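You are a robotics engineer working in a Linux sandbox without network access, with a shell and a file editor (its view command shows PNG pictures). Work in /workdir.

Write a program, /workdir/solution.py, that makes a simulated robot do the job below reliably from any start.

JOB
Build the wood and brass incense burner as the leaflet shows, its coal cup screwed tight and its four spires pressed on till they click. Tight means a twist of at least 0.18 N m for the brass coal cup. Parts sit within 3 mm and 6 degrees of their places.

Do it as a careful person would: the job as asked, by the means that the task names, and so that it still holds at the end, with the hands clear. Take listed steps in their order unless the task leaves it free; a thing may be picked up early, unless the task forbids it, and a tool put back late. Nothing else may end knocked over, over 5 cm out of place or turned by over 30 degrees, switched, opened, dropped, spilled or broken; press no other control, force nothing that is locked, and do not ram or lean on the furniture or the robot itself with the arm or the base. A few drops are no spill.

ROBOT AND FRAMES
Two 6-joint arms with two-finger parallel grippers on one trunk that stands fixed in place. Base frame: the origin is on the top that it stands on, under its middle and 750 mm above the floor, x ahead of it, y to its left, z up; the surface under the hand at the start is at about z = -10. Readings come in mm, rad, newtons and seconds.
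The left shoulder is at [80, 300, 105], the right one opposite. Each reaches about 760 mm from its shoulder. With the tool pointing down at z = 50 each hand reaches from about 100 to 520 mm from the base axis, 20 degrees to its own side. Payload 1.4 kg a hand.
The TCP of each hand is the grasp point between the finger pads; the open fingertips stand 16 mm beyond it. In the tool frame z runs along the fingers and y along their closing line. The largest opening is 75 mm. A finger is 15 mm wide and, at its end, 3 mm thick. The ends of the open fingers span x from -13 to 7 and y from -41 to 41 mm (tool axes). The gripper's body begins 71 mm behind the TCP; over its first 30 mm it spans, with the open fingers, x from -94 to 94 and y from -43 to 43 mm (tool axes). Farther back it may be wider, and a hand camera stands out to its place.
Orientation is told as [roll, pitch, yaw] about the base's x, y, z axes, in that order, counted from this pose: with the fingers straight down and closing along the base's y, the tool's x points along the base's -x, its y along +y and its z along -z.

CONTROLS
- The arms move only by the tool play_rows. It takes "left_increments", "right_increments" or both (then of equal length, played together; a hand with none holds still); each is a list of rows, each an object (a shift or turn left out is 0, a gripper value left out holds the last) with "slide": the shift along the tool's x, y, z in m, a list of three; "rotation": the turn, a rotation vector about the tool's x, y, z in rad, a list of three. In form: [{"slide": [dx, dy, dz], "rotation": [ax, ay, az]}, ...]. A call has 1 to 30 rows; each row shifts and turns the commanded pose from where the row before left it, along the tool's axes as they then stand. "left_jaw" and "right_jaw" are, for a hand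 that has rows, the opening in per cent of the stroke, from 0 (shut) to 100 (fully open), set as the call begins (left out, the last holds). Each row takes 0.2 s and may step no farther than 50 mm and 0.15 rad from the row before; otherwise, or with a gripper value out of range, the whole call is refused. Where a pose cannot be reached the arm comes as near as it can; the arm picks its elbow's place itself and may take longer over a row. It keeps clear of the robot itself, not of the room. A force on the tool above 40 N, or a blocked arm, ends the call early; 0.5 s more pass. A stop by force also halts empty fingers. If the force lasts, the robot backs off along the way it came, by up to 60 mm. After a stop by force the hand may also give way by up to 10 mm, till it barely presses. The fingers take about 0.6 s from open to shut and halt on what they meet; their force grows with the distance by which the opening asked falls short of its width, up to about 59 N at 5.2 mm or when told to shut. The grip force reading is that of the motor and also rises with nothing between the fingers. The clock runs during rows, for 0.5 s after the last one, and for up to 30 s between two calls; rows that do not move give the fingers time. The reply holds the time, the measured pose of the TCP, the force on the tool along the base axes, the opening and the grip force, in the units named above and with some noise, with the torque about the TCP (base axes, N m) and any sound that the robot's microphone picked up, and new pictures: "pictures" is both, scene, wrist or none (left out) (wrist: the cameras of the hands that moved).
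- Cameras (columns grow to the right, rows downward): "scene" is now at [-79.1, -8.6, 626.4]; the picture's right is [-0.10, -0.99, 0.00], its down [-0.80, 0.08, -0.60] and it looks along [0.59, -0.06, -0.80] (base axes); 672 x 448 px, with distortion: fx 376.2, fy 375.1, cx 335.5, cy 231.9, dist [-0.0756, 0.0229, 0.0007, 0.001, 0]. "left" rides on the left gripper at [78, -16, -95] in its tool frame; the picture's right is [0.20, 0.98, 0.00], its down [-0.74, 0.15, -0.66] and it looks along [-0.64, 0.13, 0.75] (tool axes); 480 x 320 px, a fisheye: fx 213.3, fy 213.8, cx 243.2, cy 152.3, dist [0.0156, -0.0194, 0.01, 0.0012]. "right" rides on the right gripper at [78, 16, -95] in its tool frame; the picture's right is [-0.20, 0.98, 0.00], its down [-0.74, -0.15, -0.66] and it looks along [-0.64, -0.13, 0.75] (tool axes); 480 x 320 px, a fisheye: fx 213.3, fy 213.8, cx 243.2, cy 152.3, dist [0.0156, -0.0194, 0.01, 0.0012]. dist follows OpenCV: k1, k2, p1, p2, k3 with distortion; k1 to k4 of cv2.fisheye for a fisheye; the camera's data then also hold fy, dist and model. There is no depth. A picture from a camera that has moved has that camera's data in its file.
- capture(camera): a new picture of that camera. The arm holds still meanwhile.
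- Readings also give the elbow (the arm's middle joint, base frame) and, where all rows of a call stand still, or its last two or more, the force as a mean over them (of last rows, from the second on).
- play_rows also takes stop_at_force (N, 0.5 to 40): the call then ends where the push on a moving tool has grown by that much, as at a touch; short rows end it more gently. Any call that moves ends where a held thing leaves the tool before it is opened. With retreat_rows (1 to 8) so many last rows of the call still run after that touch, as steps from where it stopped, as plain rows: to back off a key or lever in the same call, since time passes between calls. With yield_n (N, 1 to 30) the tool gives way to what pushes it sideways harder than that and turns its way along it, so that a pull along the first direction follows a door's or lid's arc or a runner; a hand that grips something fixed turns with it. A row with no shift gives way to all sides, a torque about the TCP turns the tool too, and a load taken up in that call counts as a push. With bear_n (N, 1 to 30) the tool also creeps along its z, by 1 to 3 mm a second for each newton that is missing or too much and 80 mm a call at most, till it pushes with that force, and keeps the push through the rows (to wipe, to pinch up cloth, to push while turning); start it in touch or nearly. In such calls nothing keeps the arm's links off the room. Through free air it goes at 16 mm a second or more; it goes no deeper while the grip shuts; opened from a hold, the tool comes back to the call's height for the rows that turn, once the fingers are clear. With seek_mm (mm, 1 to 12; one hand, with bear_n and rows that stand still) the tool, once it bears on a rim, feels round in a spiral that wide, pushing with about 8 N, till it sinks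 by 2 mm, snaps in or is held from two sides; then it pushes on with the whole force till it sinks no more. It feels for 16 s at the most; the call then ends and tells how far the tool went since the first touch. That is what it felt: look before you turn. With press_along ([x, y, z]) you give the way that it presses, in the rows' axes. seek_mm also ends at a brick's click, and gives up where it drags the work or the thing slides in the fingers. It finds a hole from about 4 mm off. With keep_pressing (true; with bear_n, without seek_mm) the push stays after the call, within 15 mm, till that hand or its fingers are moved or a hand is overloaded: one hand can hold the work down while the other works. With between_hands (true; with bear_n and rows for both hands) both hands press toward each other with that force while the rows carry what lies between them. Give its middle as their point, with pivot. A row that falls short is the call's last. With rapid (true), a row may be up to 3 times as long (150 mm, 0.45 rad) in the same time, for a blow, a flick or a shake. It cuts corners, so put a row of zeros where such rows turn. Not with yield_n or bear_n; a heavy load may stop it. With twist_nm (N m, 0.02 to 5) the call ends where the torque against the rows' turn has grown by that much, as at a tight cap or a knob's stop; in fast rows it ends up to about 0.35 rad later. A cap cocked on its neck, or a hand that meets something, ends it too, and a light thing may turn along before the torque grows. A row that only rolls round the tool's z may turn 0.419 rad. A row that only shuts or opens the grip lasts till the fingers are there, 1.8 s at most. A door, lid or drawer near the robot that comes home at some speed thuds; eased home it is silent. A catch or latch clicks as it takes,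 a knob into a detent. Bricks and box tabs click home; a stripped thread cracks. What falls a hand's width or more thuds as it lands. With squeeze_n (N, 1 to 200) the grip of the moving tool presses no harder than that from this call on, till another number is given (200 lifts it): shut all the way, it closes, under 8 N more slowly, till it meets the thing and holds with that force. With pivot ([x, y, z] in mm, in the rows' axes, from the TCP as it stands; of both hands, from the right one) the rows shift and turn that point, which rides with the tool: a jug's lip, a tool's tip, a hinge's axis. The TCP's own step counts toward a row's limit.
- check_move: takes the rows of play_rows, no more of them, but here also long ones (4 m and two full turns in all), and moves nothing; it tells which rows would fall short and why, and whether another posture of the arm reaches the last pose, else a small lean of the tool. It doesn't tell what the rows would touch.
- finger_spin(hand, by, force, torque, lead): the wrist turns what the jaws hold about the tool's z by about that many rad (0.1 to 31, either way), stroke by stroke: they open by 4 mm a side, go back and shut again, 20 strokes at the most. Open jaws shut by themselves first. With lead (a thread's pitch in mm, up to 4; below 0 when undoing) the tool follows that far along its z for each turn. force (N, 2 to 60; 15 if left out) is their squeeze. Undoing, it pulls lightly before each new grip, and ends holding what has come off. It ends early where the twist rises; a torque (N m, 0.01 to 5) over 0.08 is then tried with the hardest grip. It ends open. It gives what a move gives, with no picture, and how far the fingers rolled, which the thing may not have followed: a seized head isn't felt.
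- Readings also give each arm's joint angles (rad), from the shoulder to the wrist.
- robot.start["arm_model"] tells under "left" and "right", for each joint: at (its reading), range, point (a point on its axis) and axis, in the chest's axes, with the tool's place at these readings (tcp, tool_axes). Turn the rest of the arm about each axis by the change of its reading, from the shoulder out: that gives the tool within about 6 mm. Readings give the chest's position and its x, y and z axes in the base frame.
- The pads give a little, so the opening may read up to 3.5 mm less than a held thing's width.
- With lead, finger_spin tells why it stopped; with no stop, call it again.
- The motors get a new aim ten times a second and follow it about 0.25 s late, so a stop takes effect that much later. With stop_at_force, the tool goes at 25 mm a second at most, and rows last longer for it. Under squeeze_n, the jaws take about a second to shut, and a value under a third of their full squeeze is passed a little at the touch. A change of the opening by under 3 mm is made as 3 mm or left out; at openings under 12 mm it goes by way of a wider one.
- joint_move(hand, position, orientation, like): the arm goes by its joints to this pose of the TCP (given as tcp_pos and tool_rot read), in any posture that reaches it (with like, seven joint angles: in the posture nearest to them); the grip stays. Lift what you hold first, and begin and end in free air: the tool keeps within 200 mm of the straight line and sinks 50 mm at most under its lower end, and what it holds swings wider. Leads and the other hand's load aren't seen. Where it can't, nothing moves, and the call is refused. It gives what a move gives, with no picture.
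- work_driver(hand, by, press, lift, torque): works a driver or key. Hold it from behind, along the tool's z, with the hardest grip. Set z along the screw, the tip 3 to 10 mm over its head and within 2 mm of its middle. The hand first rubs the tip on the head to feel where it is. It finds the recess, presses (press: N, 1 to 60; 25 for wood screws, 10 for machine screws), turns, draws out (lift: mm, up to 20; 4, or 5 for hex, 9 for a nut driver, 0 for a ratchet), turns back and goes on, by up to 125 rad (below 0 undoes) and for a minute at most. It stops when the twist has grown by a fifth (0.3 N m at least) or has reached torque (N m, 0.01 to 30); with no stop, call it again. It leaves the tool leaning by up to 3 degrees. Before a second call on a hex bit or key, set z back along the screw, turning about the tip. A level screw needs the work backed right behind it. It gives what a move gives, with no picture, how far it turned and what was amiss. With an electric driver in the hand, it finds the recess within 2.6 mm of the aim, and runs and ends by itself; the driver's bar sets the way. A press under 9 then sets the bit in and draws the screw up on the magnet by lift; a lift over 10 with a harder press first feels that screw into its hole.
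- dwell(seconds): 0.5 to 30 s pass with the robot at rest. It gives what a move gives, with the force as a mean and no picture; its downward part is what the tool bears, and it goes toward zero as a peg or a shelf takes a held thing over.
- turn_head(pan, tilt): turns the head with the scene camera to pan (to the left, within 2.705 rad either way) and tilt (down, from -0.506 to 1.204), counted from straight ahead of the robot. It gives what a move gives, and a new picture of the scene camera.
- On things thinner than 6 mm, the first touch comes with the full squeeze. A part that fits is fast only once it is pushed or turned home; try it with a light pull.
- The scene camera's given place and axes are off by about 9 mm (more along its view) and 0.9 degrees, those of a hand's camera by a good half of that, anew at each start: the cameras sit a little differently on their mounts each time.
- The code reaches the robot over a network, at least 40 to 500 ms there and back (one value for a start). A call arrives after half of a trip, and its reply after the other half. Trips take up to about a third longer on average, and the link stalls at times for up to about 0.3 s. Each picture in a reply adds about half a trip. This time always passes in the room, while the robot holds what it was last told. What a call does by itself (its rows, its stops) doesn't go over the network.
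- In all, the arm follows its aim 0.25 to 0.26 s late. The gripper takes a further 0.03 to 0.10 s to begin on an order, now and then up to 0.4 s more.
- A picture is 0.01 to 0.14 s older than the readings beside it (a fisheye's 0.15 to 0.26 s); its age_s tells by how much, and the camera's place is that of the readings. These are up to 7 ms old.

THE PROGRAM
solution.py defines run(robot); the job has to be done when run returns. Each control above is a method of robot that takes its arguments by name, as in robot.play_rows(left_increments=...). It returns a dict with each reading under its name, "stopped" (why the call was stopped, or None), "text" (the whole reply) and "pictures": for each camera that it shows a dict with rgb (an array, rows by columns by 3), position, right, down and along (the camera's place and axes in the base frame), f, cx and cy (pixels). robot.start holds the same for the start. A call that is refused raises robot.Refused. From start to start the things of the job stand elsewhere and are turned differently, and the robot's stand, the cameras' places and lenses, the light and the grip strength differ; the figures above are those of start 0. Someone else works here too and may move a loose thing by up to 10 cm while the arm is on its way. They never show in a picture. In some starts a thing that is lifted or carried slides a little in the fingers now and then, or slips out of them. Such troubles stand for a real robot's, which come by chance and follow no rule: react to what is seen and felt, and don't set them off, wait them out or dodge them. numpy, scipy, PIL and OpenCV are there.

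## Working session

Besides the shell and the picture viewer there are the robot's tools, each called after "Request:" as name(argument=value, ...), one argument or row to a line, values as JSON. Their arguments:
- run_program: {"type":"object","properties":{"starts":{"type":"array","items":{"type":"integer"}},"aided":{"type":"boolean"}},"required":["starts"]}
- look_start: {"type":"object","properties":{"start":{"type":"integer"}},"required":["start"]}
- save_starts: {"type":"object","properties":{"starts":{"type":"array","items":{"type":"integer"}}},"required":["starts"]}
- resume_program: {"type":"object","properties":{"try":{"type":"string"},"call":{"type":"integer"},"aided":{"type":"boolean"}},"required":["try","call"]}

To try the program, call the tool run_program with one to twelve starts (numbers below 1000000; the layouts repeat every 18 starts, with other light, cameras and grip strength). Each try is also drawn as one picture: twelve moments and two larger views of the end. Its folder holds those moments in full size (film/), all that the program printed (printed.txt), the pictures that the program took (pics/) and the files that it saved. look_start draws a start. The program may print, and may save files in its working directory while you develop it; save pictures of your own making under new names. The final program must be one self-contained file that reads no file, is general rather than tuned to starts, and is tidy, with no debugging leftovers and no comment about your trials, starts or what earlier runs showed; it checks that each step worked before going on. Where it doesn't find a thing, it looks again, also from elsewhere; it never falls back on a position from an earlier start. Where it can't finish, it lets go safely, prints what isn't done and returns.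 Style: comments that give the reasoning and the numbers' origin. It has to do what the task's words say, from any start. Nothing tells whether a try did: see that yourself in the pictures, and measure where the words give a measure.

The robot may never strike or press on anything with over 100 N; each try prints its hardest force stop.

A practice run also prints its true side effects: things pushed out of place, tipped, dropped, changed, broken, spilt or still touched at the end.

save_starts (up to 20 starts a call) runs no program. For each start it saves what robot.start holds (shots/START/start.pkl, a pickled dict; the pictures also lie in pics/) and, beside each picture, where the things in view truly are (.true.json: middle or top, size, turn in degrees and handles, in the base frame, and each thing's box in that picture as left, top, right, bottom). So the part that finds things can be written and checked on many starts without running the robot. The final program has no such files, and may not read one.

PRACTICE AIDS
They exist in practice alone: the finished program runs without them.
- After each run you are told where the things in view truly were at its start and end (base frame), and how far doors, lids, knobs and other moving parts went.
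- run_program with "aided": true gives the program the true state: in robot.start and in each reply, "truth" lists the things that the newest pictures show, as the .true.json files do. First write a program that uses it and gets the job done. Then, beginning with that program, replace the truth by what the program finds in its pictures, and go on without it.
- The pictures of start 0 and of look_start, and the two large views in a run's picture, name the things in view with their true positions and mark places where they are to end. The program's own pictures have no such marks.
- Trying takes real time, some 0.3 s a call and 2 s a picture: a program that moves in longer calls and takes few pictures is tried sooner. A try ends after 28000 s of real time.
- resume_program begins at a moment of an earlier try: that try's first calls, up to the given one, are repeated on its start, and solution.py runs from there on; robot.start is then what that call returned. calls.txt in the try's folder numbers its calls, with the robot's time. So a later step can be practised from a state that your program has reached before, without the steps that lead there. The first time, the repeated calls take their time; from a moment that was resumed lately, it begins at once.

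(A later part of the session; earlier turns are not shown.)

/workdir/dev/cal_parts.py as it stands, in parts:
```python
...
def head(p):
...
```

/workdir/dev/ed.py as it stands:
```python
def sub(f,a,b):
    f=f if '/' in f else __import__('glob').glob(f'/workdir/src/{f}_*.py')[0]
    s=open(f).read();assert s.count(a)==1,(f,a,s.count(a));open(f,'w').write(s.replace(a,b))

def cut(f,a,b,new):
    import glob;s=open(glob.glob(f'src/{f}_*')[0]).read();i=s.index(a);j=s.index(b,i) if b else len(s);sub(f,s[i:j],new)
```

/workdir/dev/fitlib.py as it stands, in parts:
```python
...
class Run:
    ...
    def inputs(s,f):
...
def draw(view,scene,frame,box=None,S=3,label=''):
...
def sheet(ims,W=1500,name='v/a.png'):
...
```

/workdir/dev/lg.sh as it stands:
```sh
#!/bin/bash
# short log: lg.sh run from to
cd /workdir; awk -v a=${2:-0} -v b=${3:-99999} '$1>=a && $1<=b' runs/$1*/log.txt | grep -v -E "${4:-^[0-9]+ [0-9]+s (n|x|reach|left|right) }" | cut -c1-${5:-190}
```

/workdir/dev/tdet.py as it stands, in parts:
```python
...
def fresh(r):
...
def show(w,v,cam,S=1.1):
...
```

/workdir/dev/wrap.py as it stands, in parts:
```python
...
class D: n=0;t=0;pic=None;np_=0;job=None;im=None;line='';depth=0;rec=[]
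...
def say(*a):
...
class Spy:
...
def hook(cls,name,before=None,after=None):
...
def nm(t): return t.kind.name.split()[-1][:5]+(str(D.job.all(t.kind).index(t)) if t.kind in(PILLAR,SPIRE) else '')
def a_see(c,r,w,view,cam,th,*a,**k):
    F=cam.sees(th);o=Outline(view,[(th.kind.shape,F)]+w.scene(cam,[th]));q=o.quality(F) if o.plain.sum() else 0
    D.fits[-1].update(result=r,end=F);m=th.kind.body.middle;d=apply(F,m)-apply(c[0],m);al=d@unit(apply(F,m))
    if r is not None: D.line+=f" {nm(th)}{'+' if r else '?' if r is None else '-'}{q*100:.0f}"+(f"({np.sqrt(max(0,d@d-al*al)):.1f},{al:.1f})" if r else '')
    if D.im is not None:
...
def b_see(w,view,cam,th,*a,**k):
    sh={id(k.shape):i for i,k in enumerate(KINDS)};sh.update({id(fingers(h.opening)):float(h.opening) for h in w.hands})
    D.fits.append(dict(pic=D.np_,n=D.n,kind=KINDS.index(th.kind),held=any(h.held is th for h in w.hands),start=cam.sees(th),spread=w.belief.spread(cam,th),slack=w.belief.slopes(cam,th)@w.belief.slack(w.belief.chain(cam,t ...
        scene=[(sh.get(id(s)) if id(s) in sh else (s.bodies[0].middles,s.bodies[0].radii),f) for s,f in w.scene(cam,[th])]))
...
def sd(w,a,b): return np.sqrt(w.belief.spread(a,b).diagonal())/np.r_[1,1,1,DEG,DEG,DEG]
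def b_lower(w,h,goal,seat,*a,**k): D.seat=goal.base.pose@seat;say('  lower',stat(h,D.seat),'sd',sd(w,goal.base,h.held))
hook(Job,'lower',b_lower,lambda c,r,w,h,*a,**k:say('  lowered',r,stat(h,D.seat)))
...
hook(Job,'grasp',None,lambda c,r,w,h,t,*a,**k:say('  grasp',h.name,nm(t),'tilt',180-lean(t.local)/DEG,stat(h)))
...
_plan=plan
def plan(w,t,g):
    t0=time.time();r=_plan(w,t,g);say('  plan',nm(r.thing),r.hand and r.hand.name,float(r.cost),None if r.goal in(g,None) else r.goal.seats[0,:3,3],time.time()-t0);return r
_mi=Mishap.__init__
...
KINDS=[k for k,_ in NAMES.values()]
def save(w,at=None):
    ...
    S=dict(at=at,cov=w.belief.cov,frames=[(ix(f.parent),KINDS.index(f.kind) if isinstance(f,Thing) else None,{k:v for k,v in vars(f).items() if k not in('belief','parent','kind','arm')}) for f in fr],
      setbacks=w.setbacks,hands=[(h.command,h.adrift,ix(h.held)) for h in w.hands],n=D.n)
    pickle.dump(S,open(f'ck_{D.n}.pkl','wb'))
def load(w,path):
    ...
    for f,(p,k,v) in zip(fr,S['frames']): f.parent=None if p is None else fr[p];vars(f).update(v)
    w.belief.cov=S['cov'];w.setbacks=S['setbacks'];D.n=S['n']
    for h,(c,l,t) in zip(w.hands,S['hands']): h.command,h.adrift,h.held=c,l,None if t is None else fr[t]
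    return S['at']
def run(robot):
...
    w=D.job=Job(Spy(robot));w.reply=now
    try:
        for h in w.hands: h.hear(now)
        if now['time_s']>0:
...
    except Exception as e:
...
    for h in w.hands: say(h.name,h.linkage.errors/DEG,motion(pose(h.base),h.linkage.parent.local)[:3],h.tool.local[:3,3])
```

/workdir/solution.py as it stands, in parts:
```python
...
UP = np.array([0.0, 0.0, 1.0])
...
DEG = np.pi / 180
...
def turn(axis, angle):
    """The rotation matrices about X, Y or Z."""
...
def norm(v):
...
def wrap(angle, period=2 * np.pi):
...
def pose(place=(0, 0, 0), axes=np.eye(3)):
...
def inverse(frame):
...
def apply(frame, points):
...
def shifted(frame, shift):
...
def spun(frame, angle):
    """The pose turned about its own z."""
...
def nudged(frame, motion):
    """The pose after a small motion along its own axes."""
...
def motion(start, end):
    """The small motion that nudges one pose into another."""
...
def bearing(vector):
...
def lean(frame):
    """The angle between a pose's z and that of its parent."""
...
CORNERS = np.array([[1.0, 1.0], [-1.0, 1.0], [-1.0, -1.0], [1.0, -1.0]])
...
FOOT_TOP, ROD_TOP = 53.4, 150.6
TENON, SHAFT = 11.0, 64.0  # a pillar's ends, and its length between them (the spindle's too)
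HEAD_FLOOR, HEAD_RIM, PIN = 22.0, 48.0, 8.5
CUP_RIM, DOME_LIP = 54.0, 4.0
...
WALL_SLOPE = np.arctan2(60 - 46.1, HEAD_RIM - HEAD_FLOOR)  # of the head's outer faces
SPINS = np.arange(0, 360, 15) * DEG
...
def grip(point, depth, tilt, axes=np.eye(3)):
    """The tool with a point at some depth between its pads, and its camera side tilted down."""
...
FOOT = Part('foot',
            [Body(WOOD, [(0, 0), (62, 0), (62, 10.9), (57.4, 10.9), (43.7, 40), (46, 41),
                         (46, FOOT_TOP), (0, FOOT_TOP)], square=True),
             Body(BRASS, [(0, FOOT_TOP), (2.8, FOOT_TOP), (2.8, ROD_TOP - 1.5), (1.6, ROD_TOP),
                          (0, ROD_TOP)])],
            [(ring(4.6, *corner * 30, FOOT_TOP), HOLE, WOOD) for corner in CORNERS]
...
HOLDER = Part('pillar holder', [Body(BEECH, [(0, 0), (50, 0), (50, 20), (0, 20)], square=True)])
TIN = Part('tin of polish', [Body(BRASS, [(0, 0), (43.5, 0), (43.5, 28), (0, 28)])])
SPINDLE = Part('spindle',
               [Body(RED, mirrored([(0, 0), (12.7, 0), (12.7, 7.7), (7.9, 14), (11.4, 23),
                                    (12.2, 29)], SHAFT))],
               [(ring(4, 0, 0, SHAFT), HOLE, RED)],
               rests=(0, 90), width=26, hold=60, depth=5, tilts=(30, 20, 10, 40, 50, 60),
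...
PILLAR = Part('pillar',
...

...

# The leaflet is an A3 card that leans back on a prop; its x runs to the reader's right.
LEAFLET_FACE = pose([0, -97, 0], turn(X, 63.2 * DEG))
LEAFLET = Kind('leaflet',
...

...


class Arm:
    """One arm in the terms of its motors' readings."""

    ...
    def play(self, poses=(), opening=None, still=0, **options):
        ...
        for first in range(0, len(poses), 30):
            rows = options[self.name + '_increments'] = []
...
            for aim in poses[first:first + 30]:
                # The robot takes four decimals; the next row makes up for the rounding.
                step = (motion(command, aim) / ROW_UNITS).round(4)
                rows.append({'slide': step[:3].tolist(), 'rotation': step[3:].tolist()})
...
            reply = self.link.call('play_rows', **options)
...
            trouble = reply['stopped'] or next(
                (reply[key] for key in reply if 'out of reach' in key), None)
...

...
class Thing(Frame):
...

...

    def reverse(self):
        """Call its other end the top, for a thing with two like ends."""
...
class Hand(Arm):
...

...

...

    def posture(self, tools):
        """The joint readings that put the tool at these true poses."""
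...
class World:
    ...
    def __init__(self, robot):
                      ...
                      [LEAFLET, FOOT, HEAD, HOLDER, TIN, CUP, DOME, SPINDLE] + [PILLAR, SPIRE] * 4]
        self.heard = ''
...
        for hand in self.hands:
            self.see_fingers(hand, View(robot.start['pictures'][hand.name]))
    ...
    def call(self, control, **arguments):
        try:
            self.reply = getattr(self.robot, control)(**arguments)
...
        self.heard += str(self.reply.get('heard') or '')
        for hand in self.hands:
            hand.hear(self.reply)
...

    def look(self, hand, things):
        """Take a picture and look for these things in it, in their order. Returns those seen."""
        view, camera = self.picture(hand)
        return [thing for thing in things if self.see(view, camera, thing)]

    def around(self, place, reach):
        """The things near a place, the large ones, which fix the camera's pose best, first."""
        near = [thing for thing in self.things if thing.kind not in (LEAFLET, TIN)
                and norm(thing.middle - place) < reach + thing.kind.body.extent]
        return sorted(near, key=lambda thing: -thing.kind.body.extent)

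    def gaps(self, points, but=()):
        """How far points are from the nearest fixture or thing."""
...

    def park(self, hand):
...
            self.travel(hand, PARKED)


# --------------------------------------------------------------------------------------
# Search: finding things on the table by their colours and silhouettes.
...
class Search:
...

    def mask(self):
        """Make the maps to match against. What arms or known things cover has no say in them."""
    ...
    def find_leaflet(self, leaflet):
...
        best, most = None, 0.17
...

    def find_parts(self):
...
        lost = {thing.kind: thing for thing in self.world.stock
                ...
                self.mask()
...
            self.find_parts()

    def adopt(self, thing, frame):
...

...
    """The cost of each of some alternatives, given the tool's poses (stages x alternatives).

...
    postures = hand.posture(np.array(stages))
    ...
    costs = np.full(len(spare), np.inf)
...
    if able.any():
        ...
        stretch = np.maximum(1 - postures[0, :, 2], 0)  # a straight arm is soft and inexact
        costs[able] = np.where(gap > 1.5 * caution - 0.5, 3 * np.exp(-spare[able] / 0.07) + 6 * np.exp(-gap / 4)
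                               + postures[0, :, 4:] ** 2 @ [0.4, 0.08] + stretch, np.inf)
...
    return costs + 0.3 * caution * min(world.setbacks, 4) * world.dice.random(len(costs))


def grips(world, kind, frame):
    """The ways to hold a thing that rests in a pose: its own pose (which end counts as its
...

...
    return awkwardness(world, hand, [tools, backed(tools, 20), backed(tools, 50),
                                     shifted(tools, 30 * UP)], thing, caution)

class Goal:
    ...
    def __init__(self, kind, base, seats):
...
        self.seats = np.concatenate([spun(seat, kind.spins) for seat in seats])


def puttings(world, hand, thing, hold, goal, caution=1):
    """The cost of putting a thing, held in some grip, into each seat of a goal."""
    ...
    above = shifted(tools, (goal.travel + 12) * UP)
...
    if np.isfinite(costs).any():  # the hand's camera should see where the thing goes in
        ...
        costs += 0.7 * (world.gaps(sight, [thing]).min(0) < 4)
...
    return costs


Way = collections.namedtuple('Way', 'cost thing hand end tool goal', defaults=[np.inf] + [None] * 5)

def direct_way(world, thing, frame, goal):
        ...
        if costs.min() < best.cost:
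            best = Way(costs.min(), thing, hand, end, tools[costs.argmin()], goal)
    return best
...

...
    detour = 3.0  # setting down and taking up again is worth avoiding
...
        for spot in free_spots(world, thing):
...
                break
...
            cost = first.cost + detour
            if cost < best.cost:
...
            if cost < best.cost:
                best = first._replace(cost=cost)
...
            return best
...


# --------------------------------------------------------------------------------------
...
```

```bash
cd /workdir && cat > /tmp/e.py <<'EOF'
exec(open('dev/ed.py').read())
sub('c','''
# The leaflet is an A3''','''
# In the leaflet's order: what each kind of part goes on, and its seats there.
SEATS = {SPINDLE: (FOOT, [pose(FOOT_TOP * UP)]),
         PILLAR: (FOOT, [pose([*corner * 30, FOOT_TOP - TENON]) for corner in CORNERS]),
         HEAD: (FOOT, [pose((FOOT_TOP + SHAFT) * UP)]),
         CUP: (HEAD, [pose(HEAD_FLOOR * UP)]),
         SPIRE: (HEAD, [pose([*corner * 53, HEAD_RIM]) for corner in CORNERS]),
         DOME: (CUP, [pose((CUP_RIM - DOME_LIP) * UP)])}
HOLDER_SEATS = [pose([*corner * 26, HOLDER.height - TENON]) for corner in CORNERS]

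# The leaflet is an A3''')
sub('c','CUP_RIM, DOME_LIP = 54.0, 4.0\n','CUP_RIM, DOME_LIP = 54.0, 4.0\nTHREAD, PITCH = 4.0, 1.0  # how far the cup is screwed down, and how far with each turn\n')
sub('f','''    def reverse(self):''','''    def lose(self):
        """Its place is no longer known. The last one is kept, to begin the search with."""
        self.parent, self.local = None, self.pose

    def reverse(self):''')
cut('h','    def look(self','    def gaps','''    def look(self, hand, things):
        """Take a picture and look for these things in it, in their order. Returns those seen."""
        view, camera = self.picture(hand)
        return [thing for thing in things if self.see(view, camera, thing)]

    def around(self, place, reach):
        """The things near a place, the large ones, which fix the camera's pose best, first."""
        near = [thing for thing in self.things if thing.kind not in (LEAFLET, TIN)
                and norm(thing.middle - place) < reach + thing.kind.body.extent]
        return sorted(near, key=lambda thing: -thing.kind.body.extent)

''')
cut('h','    def park(self',None,'''    def park(self, hand):
        if not hand.parked():
            self.travel(hand, PARKED)


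''')
sub('g','''    def posture(self''','''    def parked(self):
        return norm(self.solve(self.command) - PARKED) < 0.15

    def holds(self, kind):
        """Whether the opening suits a kind of part; the pads give by up to 3.5 mm."""
        return -5 < self.opening - kind.width < 3

    def posture(self''')
sub('h',"        self.heard = ''\n","        self.heard = ''\n        self.setbacks, self.dice = 0, np.random.default_rng(0)\n")
cut('i','        leaflet, = world.all','    def mask','\n')
sub('i','''    def find_parts(self):
        """Give each patch to the kind that explains most of it. Tells if anything was found."""''','''    def find_parts(self):
        """Give each patch to the kind that explains most of it."""''')
sub('i','''        return len(self.world.things) > count
''','''        if len(self.world.things) > count:  # that may have freed the outline of a neighbour
            self.find_parts()
''')
sub('i','''        """Its pictures are darker than the paper 45 mm to either side of each."""''','''        """Its pictures are darker than the paper 45 mm to either side of each. It has to be
        found before the parts, or they might be taken for them."""''')
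sub('j','''    return costs


def grips''','''    # After setbacks chance has a say, so that the same failing choice is not made for ever.
    return costs + 0.3 * min(world.setbacks, 4) * world.dice.random(len(costs))


def grips''')
sub('j','''< 4)
    return costs
''','''< 4)
        if thing.kind is CUP and goal.base is not world.table:  # it needs room to be turned
            costs += 6 / (costs < costs.min() + 1.5).sum()
    return costs
''')
sub('j',"'cost hand end tool goal', defaults=[np.inf] + [None] * 4","'cost thing hand end tool goal', defaults=[np.inf] + [None] * 5")
sub('j',"Way(costs.min(), hand,","Way(costs.min(), thing, hand,")
cut('j','def plan(',None,'''def plan(world, things, goal):
    """The best way for one of some things to a goal, or to a spot from which it can go on."""
    best = min((direct_way(world, thing, thing.pose, goal) for thing in things),
               key=lambda way: way.cost)
    detour = 3.0  # setting down and taking up again is worth avoiding
    for thing in things:
        for spot in free_spots(world, thing):
            if best.cost < detour + 2.5:
                break
            first = direct_way(world, thing, thing.pose, Goal(thing.kind, world.table, [spot]))
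            cost = first.cost + detour
            if cost < best.cost:
                cost += direct_way(world, thing, world.table.pose @ spot, goal).cost
            if cost < best.cost:
                best = first._replace(cost=cost)
        if best.hand:
            return best
    raise Mishap(f'no hand can bring the {things[0].kind.name} to its place')


''')
sub('j','''seats, travel=None):
        self.base, self.travel = base, kind.travel if travel is None else travel''','''seats):
        self.base, self.travel = base, kind.travel if isinstance(base, Thing) else 5''')
EOF
python3 /tmp/e.py; mv src/k_job.py /tmp/k_old.py
cat > src/k_survey.py <<'EOF'
# --------------------------------------------------------------------------------------
# Looking round for the things, at the start and whenever one is not where it was.
# --------------------------------------------------------------------------------------

PANS = (0, 0.75, -0.75)  # with a tilt of 0.95 rad these views cover all that the arms reach
TOUR = [(250, 0)] + [(x, y * side) for side in (1, -1) for x, y in
                     ((450, 130), (250, 280), (430, 450), (220, 560), (0, 520), (80, 130))]


class Survey(World):

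    def vacant(self, thing, base, seats):
        """The seats on a base that no other thing of the same kind has taken."""
        taken = [base.sees(other)[:2, 3] for other in self.all(thing.kind)
                 if other.parent is base and other is not thing]
        return [seat for seat in seats if all(norm(seat[:2, 3] - place) > 15 for place in taken)]

    def seat(self, thing, base, seat):
        thing.put(base, seat, variances([0.4, 0.4, 1], 1))
        thing.slack = variances(2, 3)

    def scan(self, hand=None):
        """Take a picture, forget what has left its place on the table, and look for the lost."""
        view, camera = self.picture(hand)
        for thing in self.around(camera.pose[:3, 3], 300 if hand else np.inf):
            if self.see(view, camera, thing) == 0 and thing.parent is self.table and not hand:
                thing.lose()
        Search(self, view, camera).find_parts()
        # What has slipped from the fingers may have dropped into a seat.
        for thing in self.stock:
            if hand and thing.kind in SEATS:
                for kind, seats in [SEATS[thing.kind]] + [(HOLDER, HOLDER_SEATS)] * (thing.kind is PILLAR):
                    base, = self.all(kind)
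                    for seat in self.vacant(thing, base, seats):
                        if not thing.parent and base in view.confirmed:
                            self.seat(thing, base, seat)
                            if not self.see(view, camera, thing):
                                thing.lose()

    def face(self, pan):
        self.call('turn_head', pan=float(pan), tilt=0.95)

    def hover(self, place, thing):
        """Bring a free hand's camera to some 270 mm from a place. Returns that hand."""
        choices = []
        for hand, tilt in itertools.product(self.hands, (-35, -15, 5)):
            tools = (pose(place, turn(Z, SPINS)) @ grip(0 * UP, 0, tilt)
                     @ pose(1.2 * hand.camera.local[:3, 3]))
            costs = awkwardness(self, hand, [tools], thing) + (np.inf if hand.held else 0)
            choices.append(Way(costs.min(), hand=hand, tool=tools[costs.argmin()]))
        best = min(choices, key=lambda way: way.cost)
        if np.isinf(best.cost):
            raise Mishap('no hand can look there')
        self.travel(best.hand, best.hand.posture(best.tool), 75)
        return best.hand

    def viewpoints(self, thing):
        """Move on from one view to the next, each time giving the hand whose camera has it,
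        or None for the scene camera."""
        yield from [hand for hand in self.hands if not hand.parked()] + [None]
        if thing.pose[:2, 3].any():  # it has been seen before
            with contextlib.suppress(Mishap):
                yield self.hover(np.minimum(thing.middle, [np.inf, np.inf, 80]), thing)
        for hand in self.hands:
            self.park(hand)
        for pan in PANS:
            yield self.face(pan)
        for hand, swivel in itertools.product(self.hands, (1.0, -0.7)):  # parked arms hide a strip
            with contextlib.suppress(Mishap):
                self.travel(hand, PARKED + swivel * hand.side * np.eye(6)[0])
                yield self.face(PANS[hand.side])
        for x, y in TOUR:
            with contextlib.suppress(Mishap):
                yield self.hover([x, y, 60], thing)

    def find(self, thing):
        """Look from more and more places till a thing is found, then face the burner again."""
        if thing.known:
            return
        for hand in self.viewpoints(thing):
            self.scan(hand)
            if thing.known:
                return self.face(bearing(self.all(FOOT)[0].middle - self.eye.pose[:3, 3]))
        raise Failure(f'the {thing.kind.name} cannot be found')

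    def take_stock(self):
        for hand in self.hands:
            # Nothing is known yet. Rearing at the shoulder takes a hand up and no farther out.
            hand.play(hand.sweep([hand.solve(hand.command) + [0, -0.5, 0.1, 0, 0, 0]]))
            self.park(hand)
        (leaflet,), (holder,), (foot,) = map(self.all, (LEAFLET, HOLDER, FOOT))
        for pillar, seat in zip(self.all(PILLAR), HOLDER_SEATS):
            self.seat(pillar, holder, seat)  # each is looked at closely before it is taken
        for pan in PANS:
            if not leaflet.known:
                self.face(pan)
                Search(self, *self.picture()).find_leaflet(leaflet)
        for pan in PANS:
            if len(self.things) < len(self.stock):
                self.face(pan)
                Search(self, *self.picture()).find_parts()
        self.face(bearing(foot.middle - self.eye.pose[:3, 3]))


EOF
cat > src/l_job.py <<'EOF'
# --------------------------------------------------------------------------------------
# The job.
# --------------------------------------------------------------------------------------

# Where a part is tried in turn, in mm along and across the camera's view, if it does not go
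# in. The fits forgive 1.5 mm or more, and distance is what a picture tells least well.
PECKS = [(0, 0), (0, 0), (2, 0), (-2, 0), (0, 2), (0, -2), (4, 0), (-4, 0)]


class Job(Survey):

    def take(self, way):
        """Close a hand on a thing in the way that was planned, looking as it comes nearer."""
        hand, thing = way.hand, way.thing
        if norm(way.end[:3, 3] - thing.pose[:3, 3]) > 1:
            thing.reverse()
        hold = inverse(thing.pose) @ way.tool
        self.travel(hand, hand.posture(backed(way.tool, 50)), 75)
        for distance in (20, 0, None):
            if thing not in self.look(hand, self.around(thing.middle, 110)):
                self.miss(thing)
            if np.isinf(takings(self, hand, thing, (thing.pose @ hold)[None], 0)[0]):
                raise Mishap(f'the {thing.kind.name} needs another grip')
            if distance is not None:
                hand.nudge(backed(thing.pose @ hold, distance), opening=wide(thing.kind), still=1)
        hand.reach(thing.pose @ hold, within=1.2)
        self.grasp(hand, thing)

    def miss(self, thing):
        """A close look has not shown a thing. From afar, cup and dome may have been mixed up."""
        if thing.kind is CUP and thing.parent is self.table:
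            self.all(DOME)[0].lose()
        thing.lose()
        raise Mishap(f'the {thing.kind.name} is not where it was')

    def grasp(self, hand, thing):
        kind = thing.kind
        hand.move(opening=0, still=7, squeeze_n=200)
        if not hand.holds(kind):
            raise Mishap(f'the fingers closed to {hand.opening} mm on the {kind.name}')
        thing.attach(hand.tool)
        hand.held = thing
        # Closing pushes a thing a little; later it may slide or swivel between the pads.
        pads = inverse(thing.local) @ pose(8 * UP)
        thing.loosen(restated(variances([0.4, 2, 0.4], [2, 0.8, 2]), pads))
        thing.slack = restated(variances([4, 0.4, 4], [1.5, 10, 1.5]), pads)
        if kind is not HEAD:  # the pads bring a round thing's axis midway between them
            self.belief.tie(hand.tool, thing, lambda held: np.array(
                [apply(held, UP * kind.hold)[1] / 0.3, held[1, 2] / (0.7 * DEG)]))

    def lift(self, hand, goal):
        """Raise the held thing straight up, till it is off any peg of its goal."""
        places = (goal.base.sees(hand.held) - goal.seats)[:, :3, 3]
        rise = max([goal.travel + 12 - z for *aside, z in places if norm(aside) < 12], default=30)
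        for left in np.arange(rise, 0, -30):
            hand.nudge(shifted(hand.tool.pose, min(left, 30) * UP), step=5, still=1)
        self.check_hold(hand)

    def check_hold(self, hand, others=()):
        """Look at the held thing, and at others with it. Returns those seen."""
        thing = hand.held
        if not hand.holds(thing.kind):
            raise Mishap(f'the {thing.kind.name} has slipped')
        thing.loosen(thing.slack / 400)
        return self.look(hand, [*others, thing])

    def place(self, hand, goal):
        """Carry the held thing to its best seat and let it down into it. Returns that seat."""
        thing, base = hand.held, goal.base
        costs = puttings(self, hand, thing, inverse(thing.local), goal, 0)
        if np.isinf(costs.min()):
            raise Mishap(f'the {thing.kind.name} cannot reach its place as it is held')
        seat = goal.seats[costs.argmin()]
        others = [other for other in self.around((base.pose @ seat)[:3, 3], 90) if other is not thing]

        def tool(aim, height):
            return base.pose @ shifted(aim, height * UP) @ inverse(thing.local)

        def height():
            return (base.sees(thing) - seat)[2, 3]

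        self.travel(hand, hand.posture(tool(seat, goal.travel + 15)))
        # The scene camera adds the distances that the hand's camera cannot tell well.
        seen = self.check_hold(hand, others) + self.look(None, others + [thing])
        foot, = self.all(FOOT)
        if base is not self.table and not any(other.rides_on(foot) for other in seen):
            self.miss(foot)
        hand.reach(tool(seat, goal.travel + 8), thing.local[:3, 3], 1.5)
        self.check_hold(hand, others)
        # A thing is in once it is nearer to its seat than to the lowest rim that could stop it.
        rim, rims = goal.travel, [goal.travel] + [TENON] * (thing.kind is HEAD)
        sunk = (min(rim, TENON) + THREAD * (thing.kind is CUP)) / 2 + 0.5
        for along, across in PECKS:
            if rim < goal.travel:  # the head is on the rod, and only its turn can be wrong
                aim = spun(seat, (along + across / 2) * 1.5 * DEG)
            else:
                view = seat[:3, 3] - base.sees(hand.camera)[:3, 3]
                aim = shifted(seat, turn(Z, bearing(view)) @ [along, across, 0])
            hand.reach(tool(aim, rim + 3), thing.local[:3, 3])
            self.lower(hand, goal, aim)
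            if height() > sunk - 2:
                self.check_hold(hand, others)
            if height() < sunk or base is self.table:
                return seat
            # That it stands on a rim tells its height, and so its distance from the camera.
            rim = min(rims, key=lambda level: abs(level - height()))
            if abs(rim - height()) < 5:
                self.belief.tie(base, thing, lambda held: ((held - seat)[2:3, 3] - rim) / 0.6)
            hand.exert(shifted(hand.tool.pose, 3 * UP), thing.local[:3, 3], 0)
        raise Mishap(f'the {thing.kind.name} does not go into its place')

    def lower(self, hand, goal, aim):
        """Let the held thing down till it bears with 3 N, too little to move or tip anything."""
        thing = hand.held
        for _ in range(40):
            *aside, height = (goal.base.sees(thing) - aim)[:3, 3]
            if -hand.push()[Z] > 3 or height < -6:
                break
            guided = height < goal.travel - 3  # once it is in, its hole knows best where it belongs
            step = np.clip(height - 4 - TENON * (thing.kind is HEAD), 3, 15) if guided else 2.5
            place = [*np.multiply(aside, 0.6 * guided), height - step]
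            hand.nudge(goal.base.pose @ shifted(aim, place) @ inverse(thing.local), step / 3 + 0.3)

    def release(self, hand, parent):
        """Ease off, open the fingers and draw back. Tells whether the thing is then seen."""
        thing = hand.held
        hand.exert(hand.tool.pose, thing.local[:3, 3], 0.5)
        if thing.parent is hand.tool:
            thing.attach(parent)
            thing.loosen(variances(1, 1.5))
            thing.slack = variances(4, 6) + thing.level(10, 8) * (parent is self.table)
        hand.held = None
        hand.move(opening=wide(thing.kind), still=3)
        hand.nudge(backed(hand.tool.pose, 45), still=1)
        near = self.around(thing.middle, 90)
        return thing in self.look(hand, near) or thing in self.look(None, near)

    def screw(self, hand, head, seat):
        """Turn the held cup down its thread, stroke by stroke, till it is tight."""
        cup = hand.held
        point, hold = cup.local[:3, 3], inverse(cup.local)
        frame = head.pose @ spun(seat, bearing((inverse(seat) @ head.sees(cup))[:3, 0]))
        angle, firm = 0, 0
        height = np.clip((head.sees(cup) - seat)[2, 3], 0, THREAD)

        def tool(angles):
            return spun(frame, angles) @ pose(max(height, 0) * UP) @ hold

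        # A stroke goes as far as the arm can well go round the cup, half a turn at most.
        angles = np.arange(-18, 19) * 10 * DEG
        costs = awkwardness(self, hand, [tool(angles), shifted(tool(angles), 8 * UP)], cup, 0)
        runs = ndimage.label((costs < max(2.5, costs[18] + 1)) | (angles == 0))[0]
        low, high = angles[runs == runs[18]][[0, -1]]
        high = min(high, low + np.pi)
        for _ in range(int((THREAD / PITCH + 3) * 2 * np.pi / max(high - low, 0.5))):
            hand.move(opening=0, still=5, squeeze_n=30)
            while angle > low + 5 * DEG:
                step = min((6 if firm else 22) * DEG, angle - low)
                angle, height = angle - step, height - PITCH * step / (2 * np.pi)
                # Each newton of push keeps the foot from spinning against 23 N mm.
                hand.exert(tool(angle), point, 20 if firm else 8)
                # Friction alone reads up to 120 N mm, so 330 leaves well over the 180 asked.
                firm = firm + 1 if hand.load[5] > 150 else 0
                if firm > 1 and hand.load[5] > 330 or firm > 9:
                    hand.exert(tool(angle + 12 * DEG), point, 8)  # let the wound-up arm relax
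                    return
            hand.exert(tool(angle), point, 0)
            hand.move(opening=75, still=1)
            back = np.linspace(angle, high, int((high - angle) / 0.13) + 2)
            hand.move(hand.chain(hand.posture(tool(back)))[-1])
            angle = high
            hand.reach(tool(angle), point, 1.5)
        raise Mishap('the coal cup does not come tight')

    def press(self, hand, head, seat):
        """Press the held spire down its pin, harder and harder, till it clicks."""
        spire = hand.held
        frame = head.pose @ spun(seat, bearing((inverse(seat) @ head.sees(spire))[:3, 0]))
        for force in range(4, 35, 3):  # push fits take up to about 25 N
            hand.exert(frame @ inverse(spire.local), spire.local[:3, 3], force)
            if self.clicked():
                hand.exert(frame @ inverse(spire.local), spire.local[:3, 3], 2)
                return
        raise Mishap('the spire does not click')

    def clicked(self):
        return 'snap' in self.heard or 'click' in self.heard

    def fasten(self, hand, head, seat):
        """Screw or press on the held thing. It is let go whatever happens, for a pull on it
        might lift the whole burner."""
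        thing, (foot,) = hand.held, self.all(FOOT)
        try:
            (self.screw if thing.kind is CUP else self.press)(hand, head, seat)
            thing.fitted = True
        finally:
            thing.fitted |= thing.kind is SPIRE and self.clicked()
            if thing.fitted or thing.kind is CUP:
                self.seat(thing, head, seat)
            foot.loosen(foot.level(2, 2.5) if thing.kind is CUP else foot.level(0.5, 0.5))
            self.release(hand, head)

    def pin_for(self, spire, head, pins):
        """Where a spire that stands loosely on a pin is to be pressed on. Upright, it can reach
        any pin, so it leaves its own to the lying ones if they could hardly reach another."""
        pins = sorted(pins, key=lambda pin: norm((head.sees(spire) - pin)[:3, 3]))
        lying = [other for other in self.all(SPIRE) if other.parent is self.table]
        spire.parent = None  # it is out of the way by then
        gains = [min([8] + [direct_way(self, other, other.pose, Goal(SPIRE, head, [pin])).cost
                            for other in lying]) for pin in pins]
        spire.parent = head
        costs = [direct_way(self, spire, spire.pose, Goal(SPIRE, head, [pin])).cost for pin in pins]
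        return pins[np.argmax(gains - 0.3 * np.array(costs) + 1.5 * np.eye(len(pins))[0])]

    def advance(self, kind):
        """Make the next move with the parts of one kind: into a seat, or else to a better spot."""
        (base,), seats = self.all(SEATS[kind][0]), SEATS[kind][1]
        left = [thing for thing in self.all(kind) if not thing.fitted]
        hand = next((hand for hand in self.hands if hand.held), None)
        left = [hand.held] if hand else [thing for thing in left if thing.parent is base][:1] or left
        seats = self.vacant(left[0], base, seats)
        if kind is PILLAR:  # the far sockets first, while nothing stands before them
            seats = [max(seats, key=lambda seat: norm((base.pose @ seat)[:2, 3]))]
        elif kind is SPIRE and left[0].parent is base:
            seats = [self.pin_for(left[0], base, seats)]
        goal = Goal(kind, base, seats)
        if not hand:
            self.heard = ''
            if kind in (CUP, SPIRE) and self.sits(left[0], base, seats[0], THREAD + 2):
                way = direct_way(self, left[0], left[0].pose, goal)
                if not way.hand:
                    raise Mishap(f'no hand can reach the {kind.name}')
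                self.take(way)
                return self.fasten(way.hand, base, seats[0])
            way = plan(self, left, goal)
            self.take(way)
            hand = way.hand
            self.lift(hand, goal)
            goal = way.goal
        elif self.setbacks % 2 == 0:  # this grip has failed twice, so it is changed
            goal = self.refuge(hand) or goal
        thing, seat = hand.held, self.place(hand, goal)
        upright = lean(hand.tool.pose) > 135 * DEG  # a level wrist is too soft to press with
        if goal.base is base and (kind is CUP or kind is SPIRE and (upright or self.clicked())):
            return self.fasten(hand, base, seat)
        if not self.release(hand, goal.base):
            self.miss(thing)
        if goal.base is base and kind is not SPIRE:
            if not self.sits(thing, base, seat, 2):
                raise Mishap(f'the {kind.name} does not sit right')
            thing.fitted, thing.slack = True, variances(0.5, 1)

    def sits(self, thing, base, seat, height):
        """Whether a thing is in a seat, with some margin to the 3 mm and 6 degrees allowed."""
        off = inverse(seat) @ base.sees(thing)
        return (thing.parent is base and norm(off[:2, 3]) < 2.5 and off[2, 3] < height
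                and lean(off) < 4.5 * DEG)

    def refuge(self, hand):
        """A goal on the table that the held thing can reach, if there is one."""
        thing = hand.held
        spots = list(free_spots(self, thing))
        if spots:
            goal = Goal(thing.kind, self.table, spots)
            if np.isfinite(puttings(self, hand, thing, inverse(thing.local), goal).min()):
                return goal
        return None

    def disengage(self):
        """After a mishap, get the hands free of whatever they are at."""
        for hand in self.hands:
            thing = hand.held
            if thing and hand.holds(thing.kind):
                kind, seats = SEATS[thing.kind]
                self.lift(hand, Goal(thing.kind, self.all(kind)[0], seats))
            elif not hand.parked():
                if thing:
                    thing.lose()
                hand.held = None
                hand.play(opening=hand.opening + 18, still=5)  # what has fallen comes to rest
                if self.clearance(hand, hand.linkage.angles, hand.opening) < 15:
                    hand.nudge(backed(hand.tool.pose, 40), still=1)

    def build(self):
        self.take_stock()
        for kind in SEATS:
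            parts = self.all(kind)
            for _ in range(8 + 5 * len(parts)):  # moves, with room for detours and setbacks
                done = sum(thing.fitted for thing in parts)
                try:
                    for thing in self.stock:  # the later parts too, so as not to run into them
                        if thing.kind in SEATS or thing.kind is FOOT:
                            self.find(thing)
                    self.advance(kind)
                except Mishap as mishap:
                    print(f'Taking it up anew: {mishap}.')
                    self.setbacks += 1
                    with contextlib.suppress(Mishap):
                        self.disengage()
                if sum(thing.fitted for thing in parts) > done:
                    self.setbacks = 0
                if all(thing.fitted for thing in parts):
                    break
            else:
                raise Failure(f'the {kind.name} cannot be fitted')

    def withdraw(self):
        """Set down what is still held, and take the hands away."""
        for hand in self.hands:
            with contextlib.suppress(Mishap):
                goal = hand.held and self.refuge(hand)
                if goal:
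                    self.place(hand, goal)
                    self.release(hand, self.table)
            with contextlib.suppress(Mishap):
                self.park(hand)


def run(robot):
    job = Job(robot)
    try:
        job.build()
        print('The incense burner is built.')
    except Failure as failure:
        left = [thing.kind.name for kind in SEATS for thing in job.all(kind) if not thing.fitted]
        print(f'Giving up: {failure}. Not fitted: {", ".join(left)}.')
    job.withdraw()
EOF
cat > /tmp/e.py <<'EOF'
exec(open('dev/ed.py').read())
sub('e','''class Arm:''','''class Failure(Exception):
    """The job cannot be finished."""


class Arm:''')
sub('h','''        self.reply = getattr(self.robot, control)(**arguments)
''','''        try:
            self.reply = getattr(self.robot, control)(**arguments)
        except self.robot.Refused as refusal:
            raise Mishap(f'{control} was refused: {refusal}') from refusal
''')
sub('e','contextlib.suppress(self.link.robot.Refused)','contextlib.suppress(Mishap)')
sub('e','''            rows = options[self.name + '_increments'] = []
''','''            rows = options[self.name + '_increments'] = []
            command = self.command
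''')
sub('e','(motion(self.command, aim) /','(motion(command, aim) /')
sub('e','''self.command = nudged(self.command, step * ROW_UNITS)
            reply = self.link.call('play_rows', **options)
''','''command = nudged(command, step * ROW_UNITS)
            reply = self.link.call('play_rows', **options)
            self.command = command
''')
sub('j','''def awkwardness(world, hand, stages, thing):
    """The cost of each of some alternatives, given the tool's poses (stages x alternatives)."""''','''def awkwardness(world, hand, stages, thing, caution=1):
    """The cost of each of some alternatives, given the tool's poses (stages x alternatives).

    A plan is made with caution, so that it still holds when things are seen better."""''')
sub('j','able = spare > 0.03','able = spare > 0.01 + 0.03 * caution')
sub('j','gap > 0.5,','gap > 1.5 * caution - 0.5,')
sub('j','0.3 * min(world','0.3 * caution * min(world')
sub('j','def takings(world, hand, thing, tools):','def takings(world, hand, thing, tools, caution=1):')
sub('j','30 * UP)], thing)','30 * UP)], thing, caution)')
sub('j','thing, hold, goal):','thing, hold, goal, caution=1):')
sub('j','''    costs = awkwardness(world, hand, [tools, backed(tools, 20), backed(tools, 45), above], thing)''','''    stages = [tools, backed(tools, 20), backed(tools, 45), above]
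    costs = awkwardness(world, hand, stages, thing, caution)''')
s=open('dev/wrap.py').read()
s=s.replace("def b_lower(w,h,goal,seat,*a,**k)","def b_lower(w,h,goal,seat,*a,**k)")
s=s.replace("hook(Job,'confirm',None,lambda c,r,w,h,t,b,s,*a,**k:say('  confirmed',nm(t),r,motion(s,b.sees(t))/np.r_[1,1,1,DEG,DEG,DEG]))","hook(Job,'sits',None,lambda c,r,w,t,b,s,*a,**k:t.parent is b and say('  sits',nm(t),r,(inverse(s)@b.sees(t))[:3,3],float(lean(b.sees(t))/DEG)))")
s=s.replace("for _n in('mount','crown'): hook(Job,_n,lambda w,t,*a,**k:(say('MOUNT',nm(t)),save(w)))","""hook(Job,'advance',lambda w,k:(say('ADVANCE',k.name),save(w)))
hook(Job,'disengage',lambda w:(setattr(D,'seat',None),say('DISENGAGE'),save(w,'dis')))
hook(Job,'place',lambda w,h,g:say('  place',h.name,nm(h.held),'table' if g.base is w.table else ''))
hook(Search,'adopt',None,lambda c,r,s,t,f:say('  adopt',nm(t),t.middle,int(lean(t.pose)/DEG),r))
hook(Survey,'hover',lambda w,p,t:say('  hover',p))""")
s=s.replace("say('  plan',nm(t),","say('  plan',nm(r.thing),")
s=s.replace("      things=[ix(t) for t in w.things],","      setbacks=w.setbacks,")
s=s.replace("    for p,k,v in S['frames'][len(fr):]: Thing(KINDS[k],w.table,pose(),variances(1,1))\n","")
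s=s.replace("w.things=[fr[i] for i in S['things']];","w.setbacks=S['setbacks'];")
s=s.replace(" and t in D.job.things else"," else")
s=s[:s.index('def fake_survey')]+'''def run(robot):
    now=robot.start;CK='/workdir/runs/CK';t0=time.process_time()
    if now['time_s']>0: robot.start=pickle.load(open(os.path.dirname(CK)+'/start.pkl','rb'))
    pickle.dump(robot.start,open('start.pkl','wb'))
    w=D.job=Job(Spy(robot));w.reply=now
    try:
        for h in w.hands: h.hear(now)
        if now['time_s']>0:
            w.take_stock=lambda:None
            if load(w,CK)=='dis':
                with contextlib.suppress(Mishap): w.disengage()
        try: w.build();print('BUILT')
        except Failure as e: print('FAILURE',e);say('FAILURE',e)
        w.withdraw()
    except Exception as e:
        say(traceback.format_exc());print(traceback.format_exc()[-500:])
    say('END cpu',time.process_time()-t0);pickle.dump(D.rec,open('rec.pkl','wb'));pickle.dump(D.fits,open('fits.pkl','wb'))
    for h in w.hands: say(h.name,h.linkage.errors/DEG,motion(pose(h.base),h.linkage.parent.local)[:3],h.tool.local[:3,3])
'''
s=s.replace("""    D.line+=f" {nm(th)}{'+' if r""","""    if r is not None: D.line+=f" {nm(th)}{'+' if r""")
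s=s.replace("{',L' if D.loos else ''}","")
s=s.replace("spread=w.belief.spread(cam,th),slack=th.slack,","spread=w.belief.spread(cam,th),slack=w.belief.slopes(cam,th)@w.belief.slack(w.belief.chain(cam,th)-view.confirmed)@w.belief.slopes(cam,th).T,table=th.parent is w.table,fitted=th.fitted,")
s=s.replace("    m=th.kind.body.middle;d=","    D.fits[-1].update(result=r,end=F);m=th.kind.body.middle;d=")
open('dev/wrap.py','w').write(s)
EOF
python3 /tmp/e.py
cat > dev/mk.sh <<'EOF'
#!/bin/bash
cd /workdir; cat src/*.py dev/wrap.py $1 > solution.py; python3 -m py_compile solution.py
EOF
cat > dev/rs.sh <<'EOF'
#!/bin/bash
# rs.sh run call: build solution.py for resuming
cd /workdir; d=$(basename runs/$1*); cat src/*.py dev/wrap.py $3 | sed "s#runs/CK#runs/$d/ck_$2.pkl#" > solution.py; python3 -m py_compile solution.py; ls runs/$d/ck_$2.pkl
EOF
dev/mk.sh; df -h /workdir | tail -1
```

```text
/dev/vda        252G  2.3G   79G   3% /
```

Request:
run_program(
  starts=[22],
)

```text
start 22: the program ran to its end; ended at 1292 s after 787 calls; force stops 0; side effects: none; picture: runs/026_start22/film.png
truly, at the start (base frame, mm): incense burner foot middle [284.0, -118.0, 69.0], turned 11.0 degrees; turned pillar middle [373.0, 164.0, 46.0], turned -90.0 degrees; turned pillar middle [373.0, 112.0, 46.0], turned -90.0 degrees; turned pillar middle [321.0, 164.0, 46.0], turned -90.0 degrees; turned pillar middle [321.0, 112.0, 46.0], turned -90.0 degrees; red middle spindle middle [359.0, 292.0, 26.0], turned -28.0 degrees; incense burner head middle [249.0, -399.0, 22.0], turned -147.0 degrees; pierced brass dome middle [513.0, -202.0, 19.0], turned 109.0 degrees; brass coal cup middle [522.0, -103.0, 21.0], turned 49.0 degrees; brass corner spire middle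 [335.0, -11.0, 1.0], turned -158.0 degrees; brass corner spire middle [323.0, 239.0, 1.0], turned 90.0 degrees; brass corner spire middle [158.0, 38.0, 1.0], turned 113.0 degrees; brass corner spire middle [310.0, 316.0, 1.0], turned 32.0 degrees; pillar holder middle [347.0, 138.0, 4.0], turned -90.0 degrees; leaflet middle [597.0, 206.0, 126.0], turned -107.0 degrees; tin of brass polish middle [647.0, -496.0, 8.0], turned -84.0 degrees
truly, at the end (base frame, mm): incense burner foot middle [284.0, -128.0, 69.0], turned 13.0 degrees; turned pillar middle [320.0, -151.0, 79.0], turned -92.0 degrees; turned pillar middle [249.0, -106.0, 79.0], turned -106.0 degrees; turned pillar middle [307.0, -92.0, 79.0], turned -122.0 degrees; turned pillar middle [262.0, -164.0, 79.0], turned -77.0 degrees; red middle spindle middle [285.0, -129.0, 79.0], turned -82.0 degrees; incense burner head middle [285.0, -128.0, 139.0], turned 12.0 degrees; pierced brass dome middle [284.0, -129.0, 205.0], turned 136.0 degrees; brass coal cup middle [284.0, -128.0, 160.0], turned 9.0 degrees; brass corner spire middle [325.0, -66.0, 176.0], turned 132.0 degrees; brass corner spire middle [244.0, -191.0, 176.0], turned 155.0 degrees; brass corner spire middle [347.0, -168.0, 176.0], turned -126.0 degrees; brass corner spire middle [222.0, -88.0, 176.0], turned 108.0 degrees
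BUILT
```

```bash
cd /workdir && cat > dev/sm.sh <<'EOF'
#!/bin/bash
# summary of runs: sm.sh 026
cd /workdir
for d in runs/$1*; do echo "== $d"; python3 - $d <<'PY'
import sys,re
o=[]
for l in open(sys.argv[1]+'/log.txt'):
    w=l.split()
    if w[2]=='plan': o.append(f'|{w[0]} {w[3][:3]}{w[3][5:]} {w[4][0]}{float(w[5]):.1f}'+('' if w[6]=='None' else 'T'))
    elif w[2]=='grasp': o.append(f't{float(w[6]):.0f}')
    elif w[2]=='lowered': o.append(f'h{float(w[3]):.1f}')
    elif w[2] in('MISHAP','FAILURE'): o.append(f'\n  **{w[0]} '+' '.join(w[3:])[:110]+'**')
    elif w[2]=='!!': o.append('!'+re.sub(r"[{}']|heard': ",'',' '.join(w[3:]))[:25])
    elif w[2]=='hover': o.append('hover')
    elif w[2]=='END': o.append(l.strip())
print(*o)
PY
done
EOF
chmod +x dev/sm.sh; dev/sm.sh 026; ls runs/026_start22 | grep -v -E '^(ov_|ck_)'; tail -2 runs/026_start22/screw.txt; grep sits runs/026_start22/log.txt | tail -3
```

```text
== runs/026_start22
calls.txt
film
film.png
fits.pkl
log.txt
ov
pics
printed.txt
rec.pkl
screw.txt
solution.py
start.pkl
8:80,215 8:100,223 8:80,181 8:120,222 8:210,310 20:210,308 20:230,331 20:50,297 8:260,412 0:90,259
20:-10,158 8:280,502 20:530,679 8:-140,-71 0.5:-50,-6 620 1027s sits spire0 True [-1.2 -1. 1.7] 0.58
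728 1197s sits spire3 True [-0.8 1.2 1.2] 0.61
785 1285s sits dome True [ 0.9 0.7 -2.6] 0.46Traceback (most recent call last):
  File "<stdin>", line 5, in <module>
IndexError: list index out of range
```

View /workdir/runs/026_start22/film.png

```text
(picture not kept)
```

```bash
cd /workdir && sed -i 's/    w=l.split()$/    w=l.split()+["",""]/' dev/sm.sh && dev/sm.sh 026; stat -c '%y %n' runs/026_start22/{start.pkl,rec.pkl,film.png}; du -sh runs/026_start22; dev/lg.sh 026 0 60 '^[0-9]+ [0-9]+s +(n|x|reach|left|right) ' 150 | head -50; tail -4 runs/026_start22/screw.txt
```

```text
== runs/026_start22
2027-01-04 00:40:19.136104092 +0000 runs/026_start22/start.pkl
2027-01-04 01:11:37.176728259 +0000 runs/026_start22/rec.pkl
1970-01-01 00:00:00.000000000 +0000 runs/026_start22/film.png
161M	runs/026_start22
7 16s   pic1 s:
8 16s   pic2 s: leafl+88(2.5,-22.9)
8 16s adopt leafl [603.6 200.9 85.4] 0 0.86
9 18s   pic3 s:
10 18s   pic4 s: holde+83(1.7,1.6)
10 18s adopt holde [344.7 138.3 7. ] 0 0.85
10 18s adopt foot [ 284.1 -118. 23.1] 0 0.87
10 18s adopt polis [ 639.4 -482.3 10.4] 0 0.48
10 18s adopt spind [356.3 287. 28.2] 0 0.96
10 18s adopt cup [505.1 -93.8 23.2] 0 0
10 18s adopt dome [ 506.6 -199.7 21.4] 0 0.64
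10 18s adopt cup [511. -92.2 19.4] 70 0
10 18s adopt cup [526.8 -99.3 19.4] 71 0
10 18s adopt cup [543.5 -98.1 19.4] 70 0.54
10 18s adopt spire0 [158.2 38. 3.5] 90 0.87
10 18s adopt spire1 [318.7 237.5 3.5] 90 0.7
10 18s adopt spire2 [308.7 314.1 3.4] 89 0.73
10 18s adopt spire3 [328.7 -8.5 3.5] 89 0.47
11 29s   pic5 s:
12 29s   pic6 s:
13 32s   pic7 s:
14 32s   pic8 s:
15 35s   pic9 s:
16 35s   pic10 s: foot+84(1.0,2.8) holde+97(0.1,0.3) pilla0+95(0.6,0.0) pilla1+95(0.2,-0.2) pilla2+91(0.4,-0.1) pilla3+95(0.7,0.1) cup+55(0.2,-0.1) do
17 38s   pic11 s:
18 38s   pic12 s: foot+86(0.0,1.6) holde+97(0.1,0.1) pilla0+93(0.1,-0.1) pilla1+94(0.0,0.0) pilla2+95(0.1,-0.0) pilla3+96(0.1,0.1) cup+49(0.2,0.0) dom
19 42s   pic13 s:
20 42s   pic14 s: foot+91(1.0,1.3) holde+98(0.1,-0.0) pilla0+96(0.2,0.1) pilla1+94(0.1,-0.0) pilla2+93(0.1,0.1) pilla3+95(0.1,0.2) cup+53(0.1,-0.1) do
21 46s   pic15 s:
22 46s   pic16 s: foot+85(0.0,0.7) holde+98(0.2,0.0) pilla0+96(0.1,0.0) pilla1+95(0.1,0.1) pilla2+97(0.1,-0.1) pilla3+97(0.0,0.0) cup+52(0.1,0.1) dome
25 57s   pic17 s:
26 57s   pic18 s: foot+92(0.0,0.6) holde+99(0.0,0.0) pilla0+97(0.0,0.0) pilla1+92(0.0,-0.0) pilla2+95(0.0,0.0) pilla3+96(0.0,0.1) cup+56(0.1,-0.1) dom
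30 69s   pic19 s:
31 69s   pic20 s: foot+93(0.0,0.5) holde+100(0.0,0.0) pilla0+95(0.0,-0.0) pilla1+91(0.0,-0.0) pilla2+93(0.0,0.0) pilla3+97(0.0,0.1) cup+56(0.1,-0.1) d
36 86s   pic21 s:
37 86s   pic22 s: foot+87(0.0,0.4) holde+97(0.0,0.1) pilla0+95(0.0,-0.1) pilla1+95(0.0,-0.0) pilla2+94(0.0,-0.0) pilla3+94(0.0,0.1) cup+55(3.8,3.6) do
41 99s   pic23 s:
42 99s   pic24 s: foot+86(0.0,0.3) holde+98(0.0,0.1) pilla0+97(0.0,-0.0) pilla1+97(0.0,-0.0) pilla2+97(0.0,-0.0) pilla3+93(0.0,0.0) cup-49 dome+63(0.0
42 99s adopt head [ 246.8 -399.4 20.3] 0 0.77
42 99s adopt cup [ 520.4 -104.7 23.4] 0 0.73
43 104s   pic25 s:
43 104s ADVANCE spindle
43 104s plan spind left 0.32 None 0.07
48 116s   pic26 l: holde+92(4.4,1.8) pilla0+93(1.6,3.9) pilla1+93(0.3,0.1) spind+93(0.2,0.3)
50 119s   pic27 l: holde+93(0.7,0.3) pilla0+95(0.3,0.7) pilla1+82(0.1,-0.1) spind+99(0.2,0.0) spire1+92(0.3,0.2) spire2+47(0.2,-0.1)
52 121s   pic28 l: holde+91(0.4,0.1) pilla0+94(0.1,0.3) pilla1+76(0.1,-0.1) spind+92(0.2,-0.2) spire1+67(0.2,0.1) spire2+62(0.2,-0.1)
53 124s grasp left spind tilt 40.08 push [-0.4 0.1 0.3] tz -52 -30 F [-0. 0.2 -0.3] w 23.4
55 127s   pic29 l: spind+94(0.2,0.2)
55 127s place left spind 
58 135s   pic30 l: foot+100(6.8,1.3) spind+91(0.1,0.0)
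8:100,308 8:60,200 8:70,177 8:10,236 8:0,221 8:10,127 8:40,202 0:10,143
8:80,229 8:50,117 8:100,147 8:40,228 8:100,203 8:80,298 8:60,137 0:60,88
8:80,215 8:100,223 8:80,181 8:120,222 8:210,310 20:210,308 20:230,331 20:50,297 8:260,412 0:90,259
20:-10,158 8:280,502 20:530,679 8:-140,-71 0.5:-50,-6 Traceback (most recent call last):
  File "<stdin>", line 7, in <module>
ValueError: could not convert string to float: 'None'
```

```bash
cd /workdir && sed -i "s/{float(w\[5\]):.1f}'+('' if w\[6\]=='None' else 'T')/{w[5][:3]}'+('' if w[6]=='None' else 'T')/" dev/sm.sh; dev/sm.sh 026; stat -c '%y %n' runs/025*/{ov_001.jpg,rec.pkl} | cut -c12-19,36-; cat > /tmp/a.py <<'EOF'
__name__='x'
exec(open('dev/tdet.py').read())
R=Run('026');r=Rb(0);r.start=R.rec[0][2];w=fresh(r);x=R.rec[9][2]
for h in w.hands: h.hear(x);h.linkage.follow()
v=View(x['pictures']['scene']);w.neck.local=v.given;S=Search(w,v,w.eye);S.find_leaflet(w.stock[0])
g=lambda a:np.dstack([(255*a).clip(0,255).astype(np.uint8)]*3)
ims=[show(w,v,w.eye,1),(np.dstack([S.free*.3,S.bare*.5,S.coloured])*255).astype(np.uint8)]
for f in R.fits:
    if f['pic']==4 and KINDS[f['kind']] in(CUP,DOME,SPIRE):
        v,sc,t=R.inputs(f);a=Fit(v,sc,t);ims.append(draw(v,sc,a.frame,S=4,label=int(a.surprise())))
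sheet(ims)
EOF
OMP_NUM_THREADS=1 python3 /tmp/a.py
```

```text
== runs/026_start22
00:25:28 runs/025_start23/ov_001.jpg
00:25:35 runs/025_start24/ov_001.jpg
00:25:26 runs/025_start25/ov_001.jpg
00:25:28 runs/025_start27/ov_001.jpg
00:25:29 runs/025_start28/ov_001.jpg
00:25:30 runs/025_start23/rec.pkl
00:25:36 runs/025_start24/rec.pkl
00:25:27 runs/025_start25/rec.pkl
00:25:29 runs/025_start27/rec.pkl
00:25:30 runs/025_start28/rec.pklTraceback (most recent call last):
  File "<stdin>", line 7, in <module>
ValueError: could not convert string to float: 'None'
```

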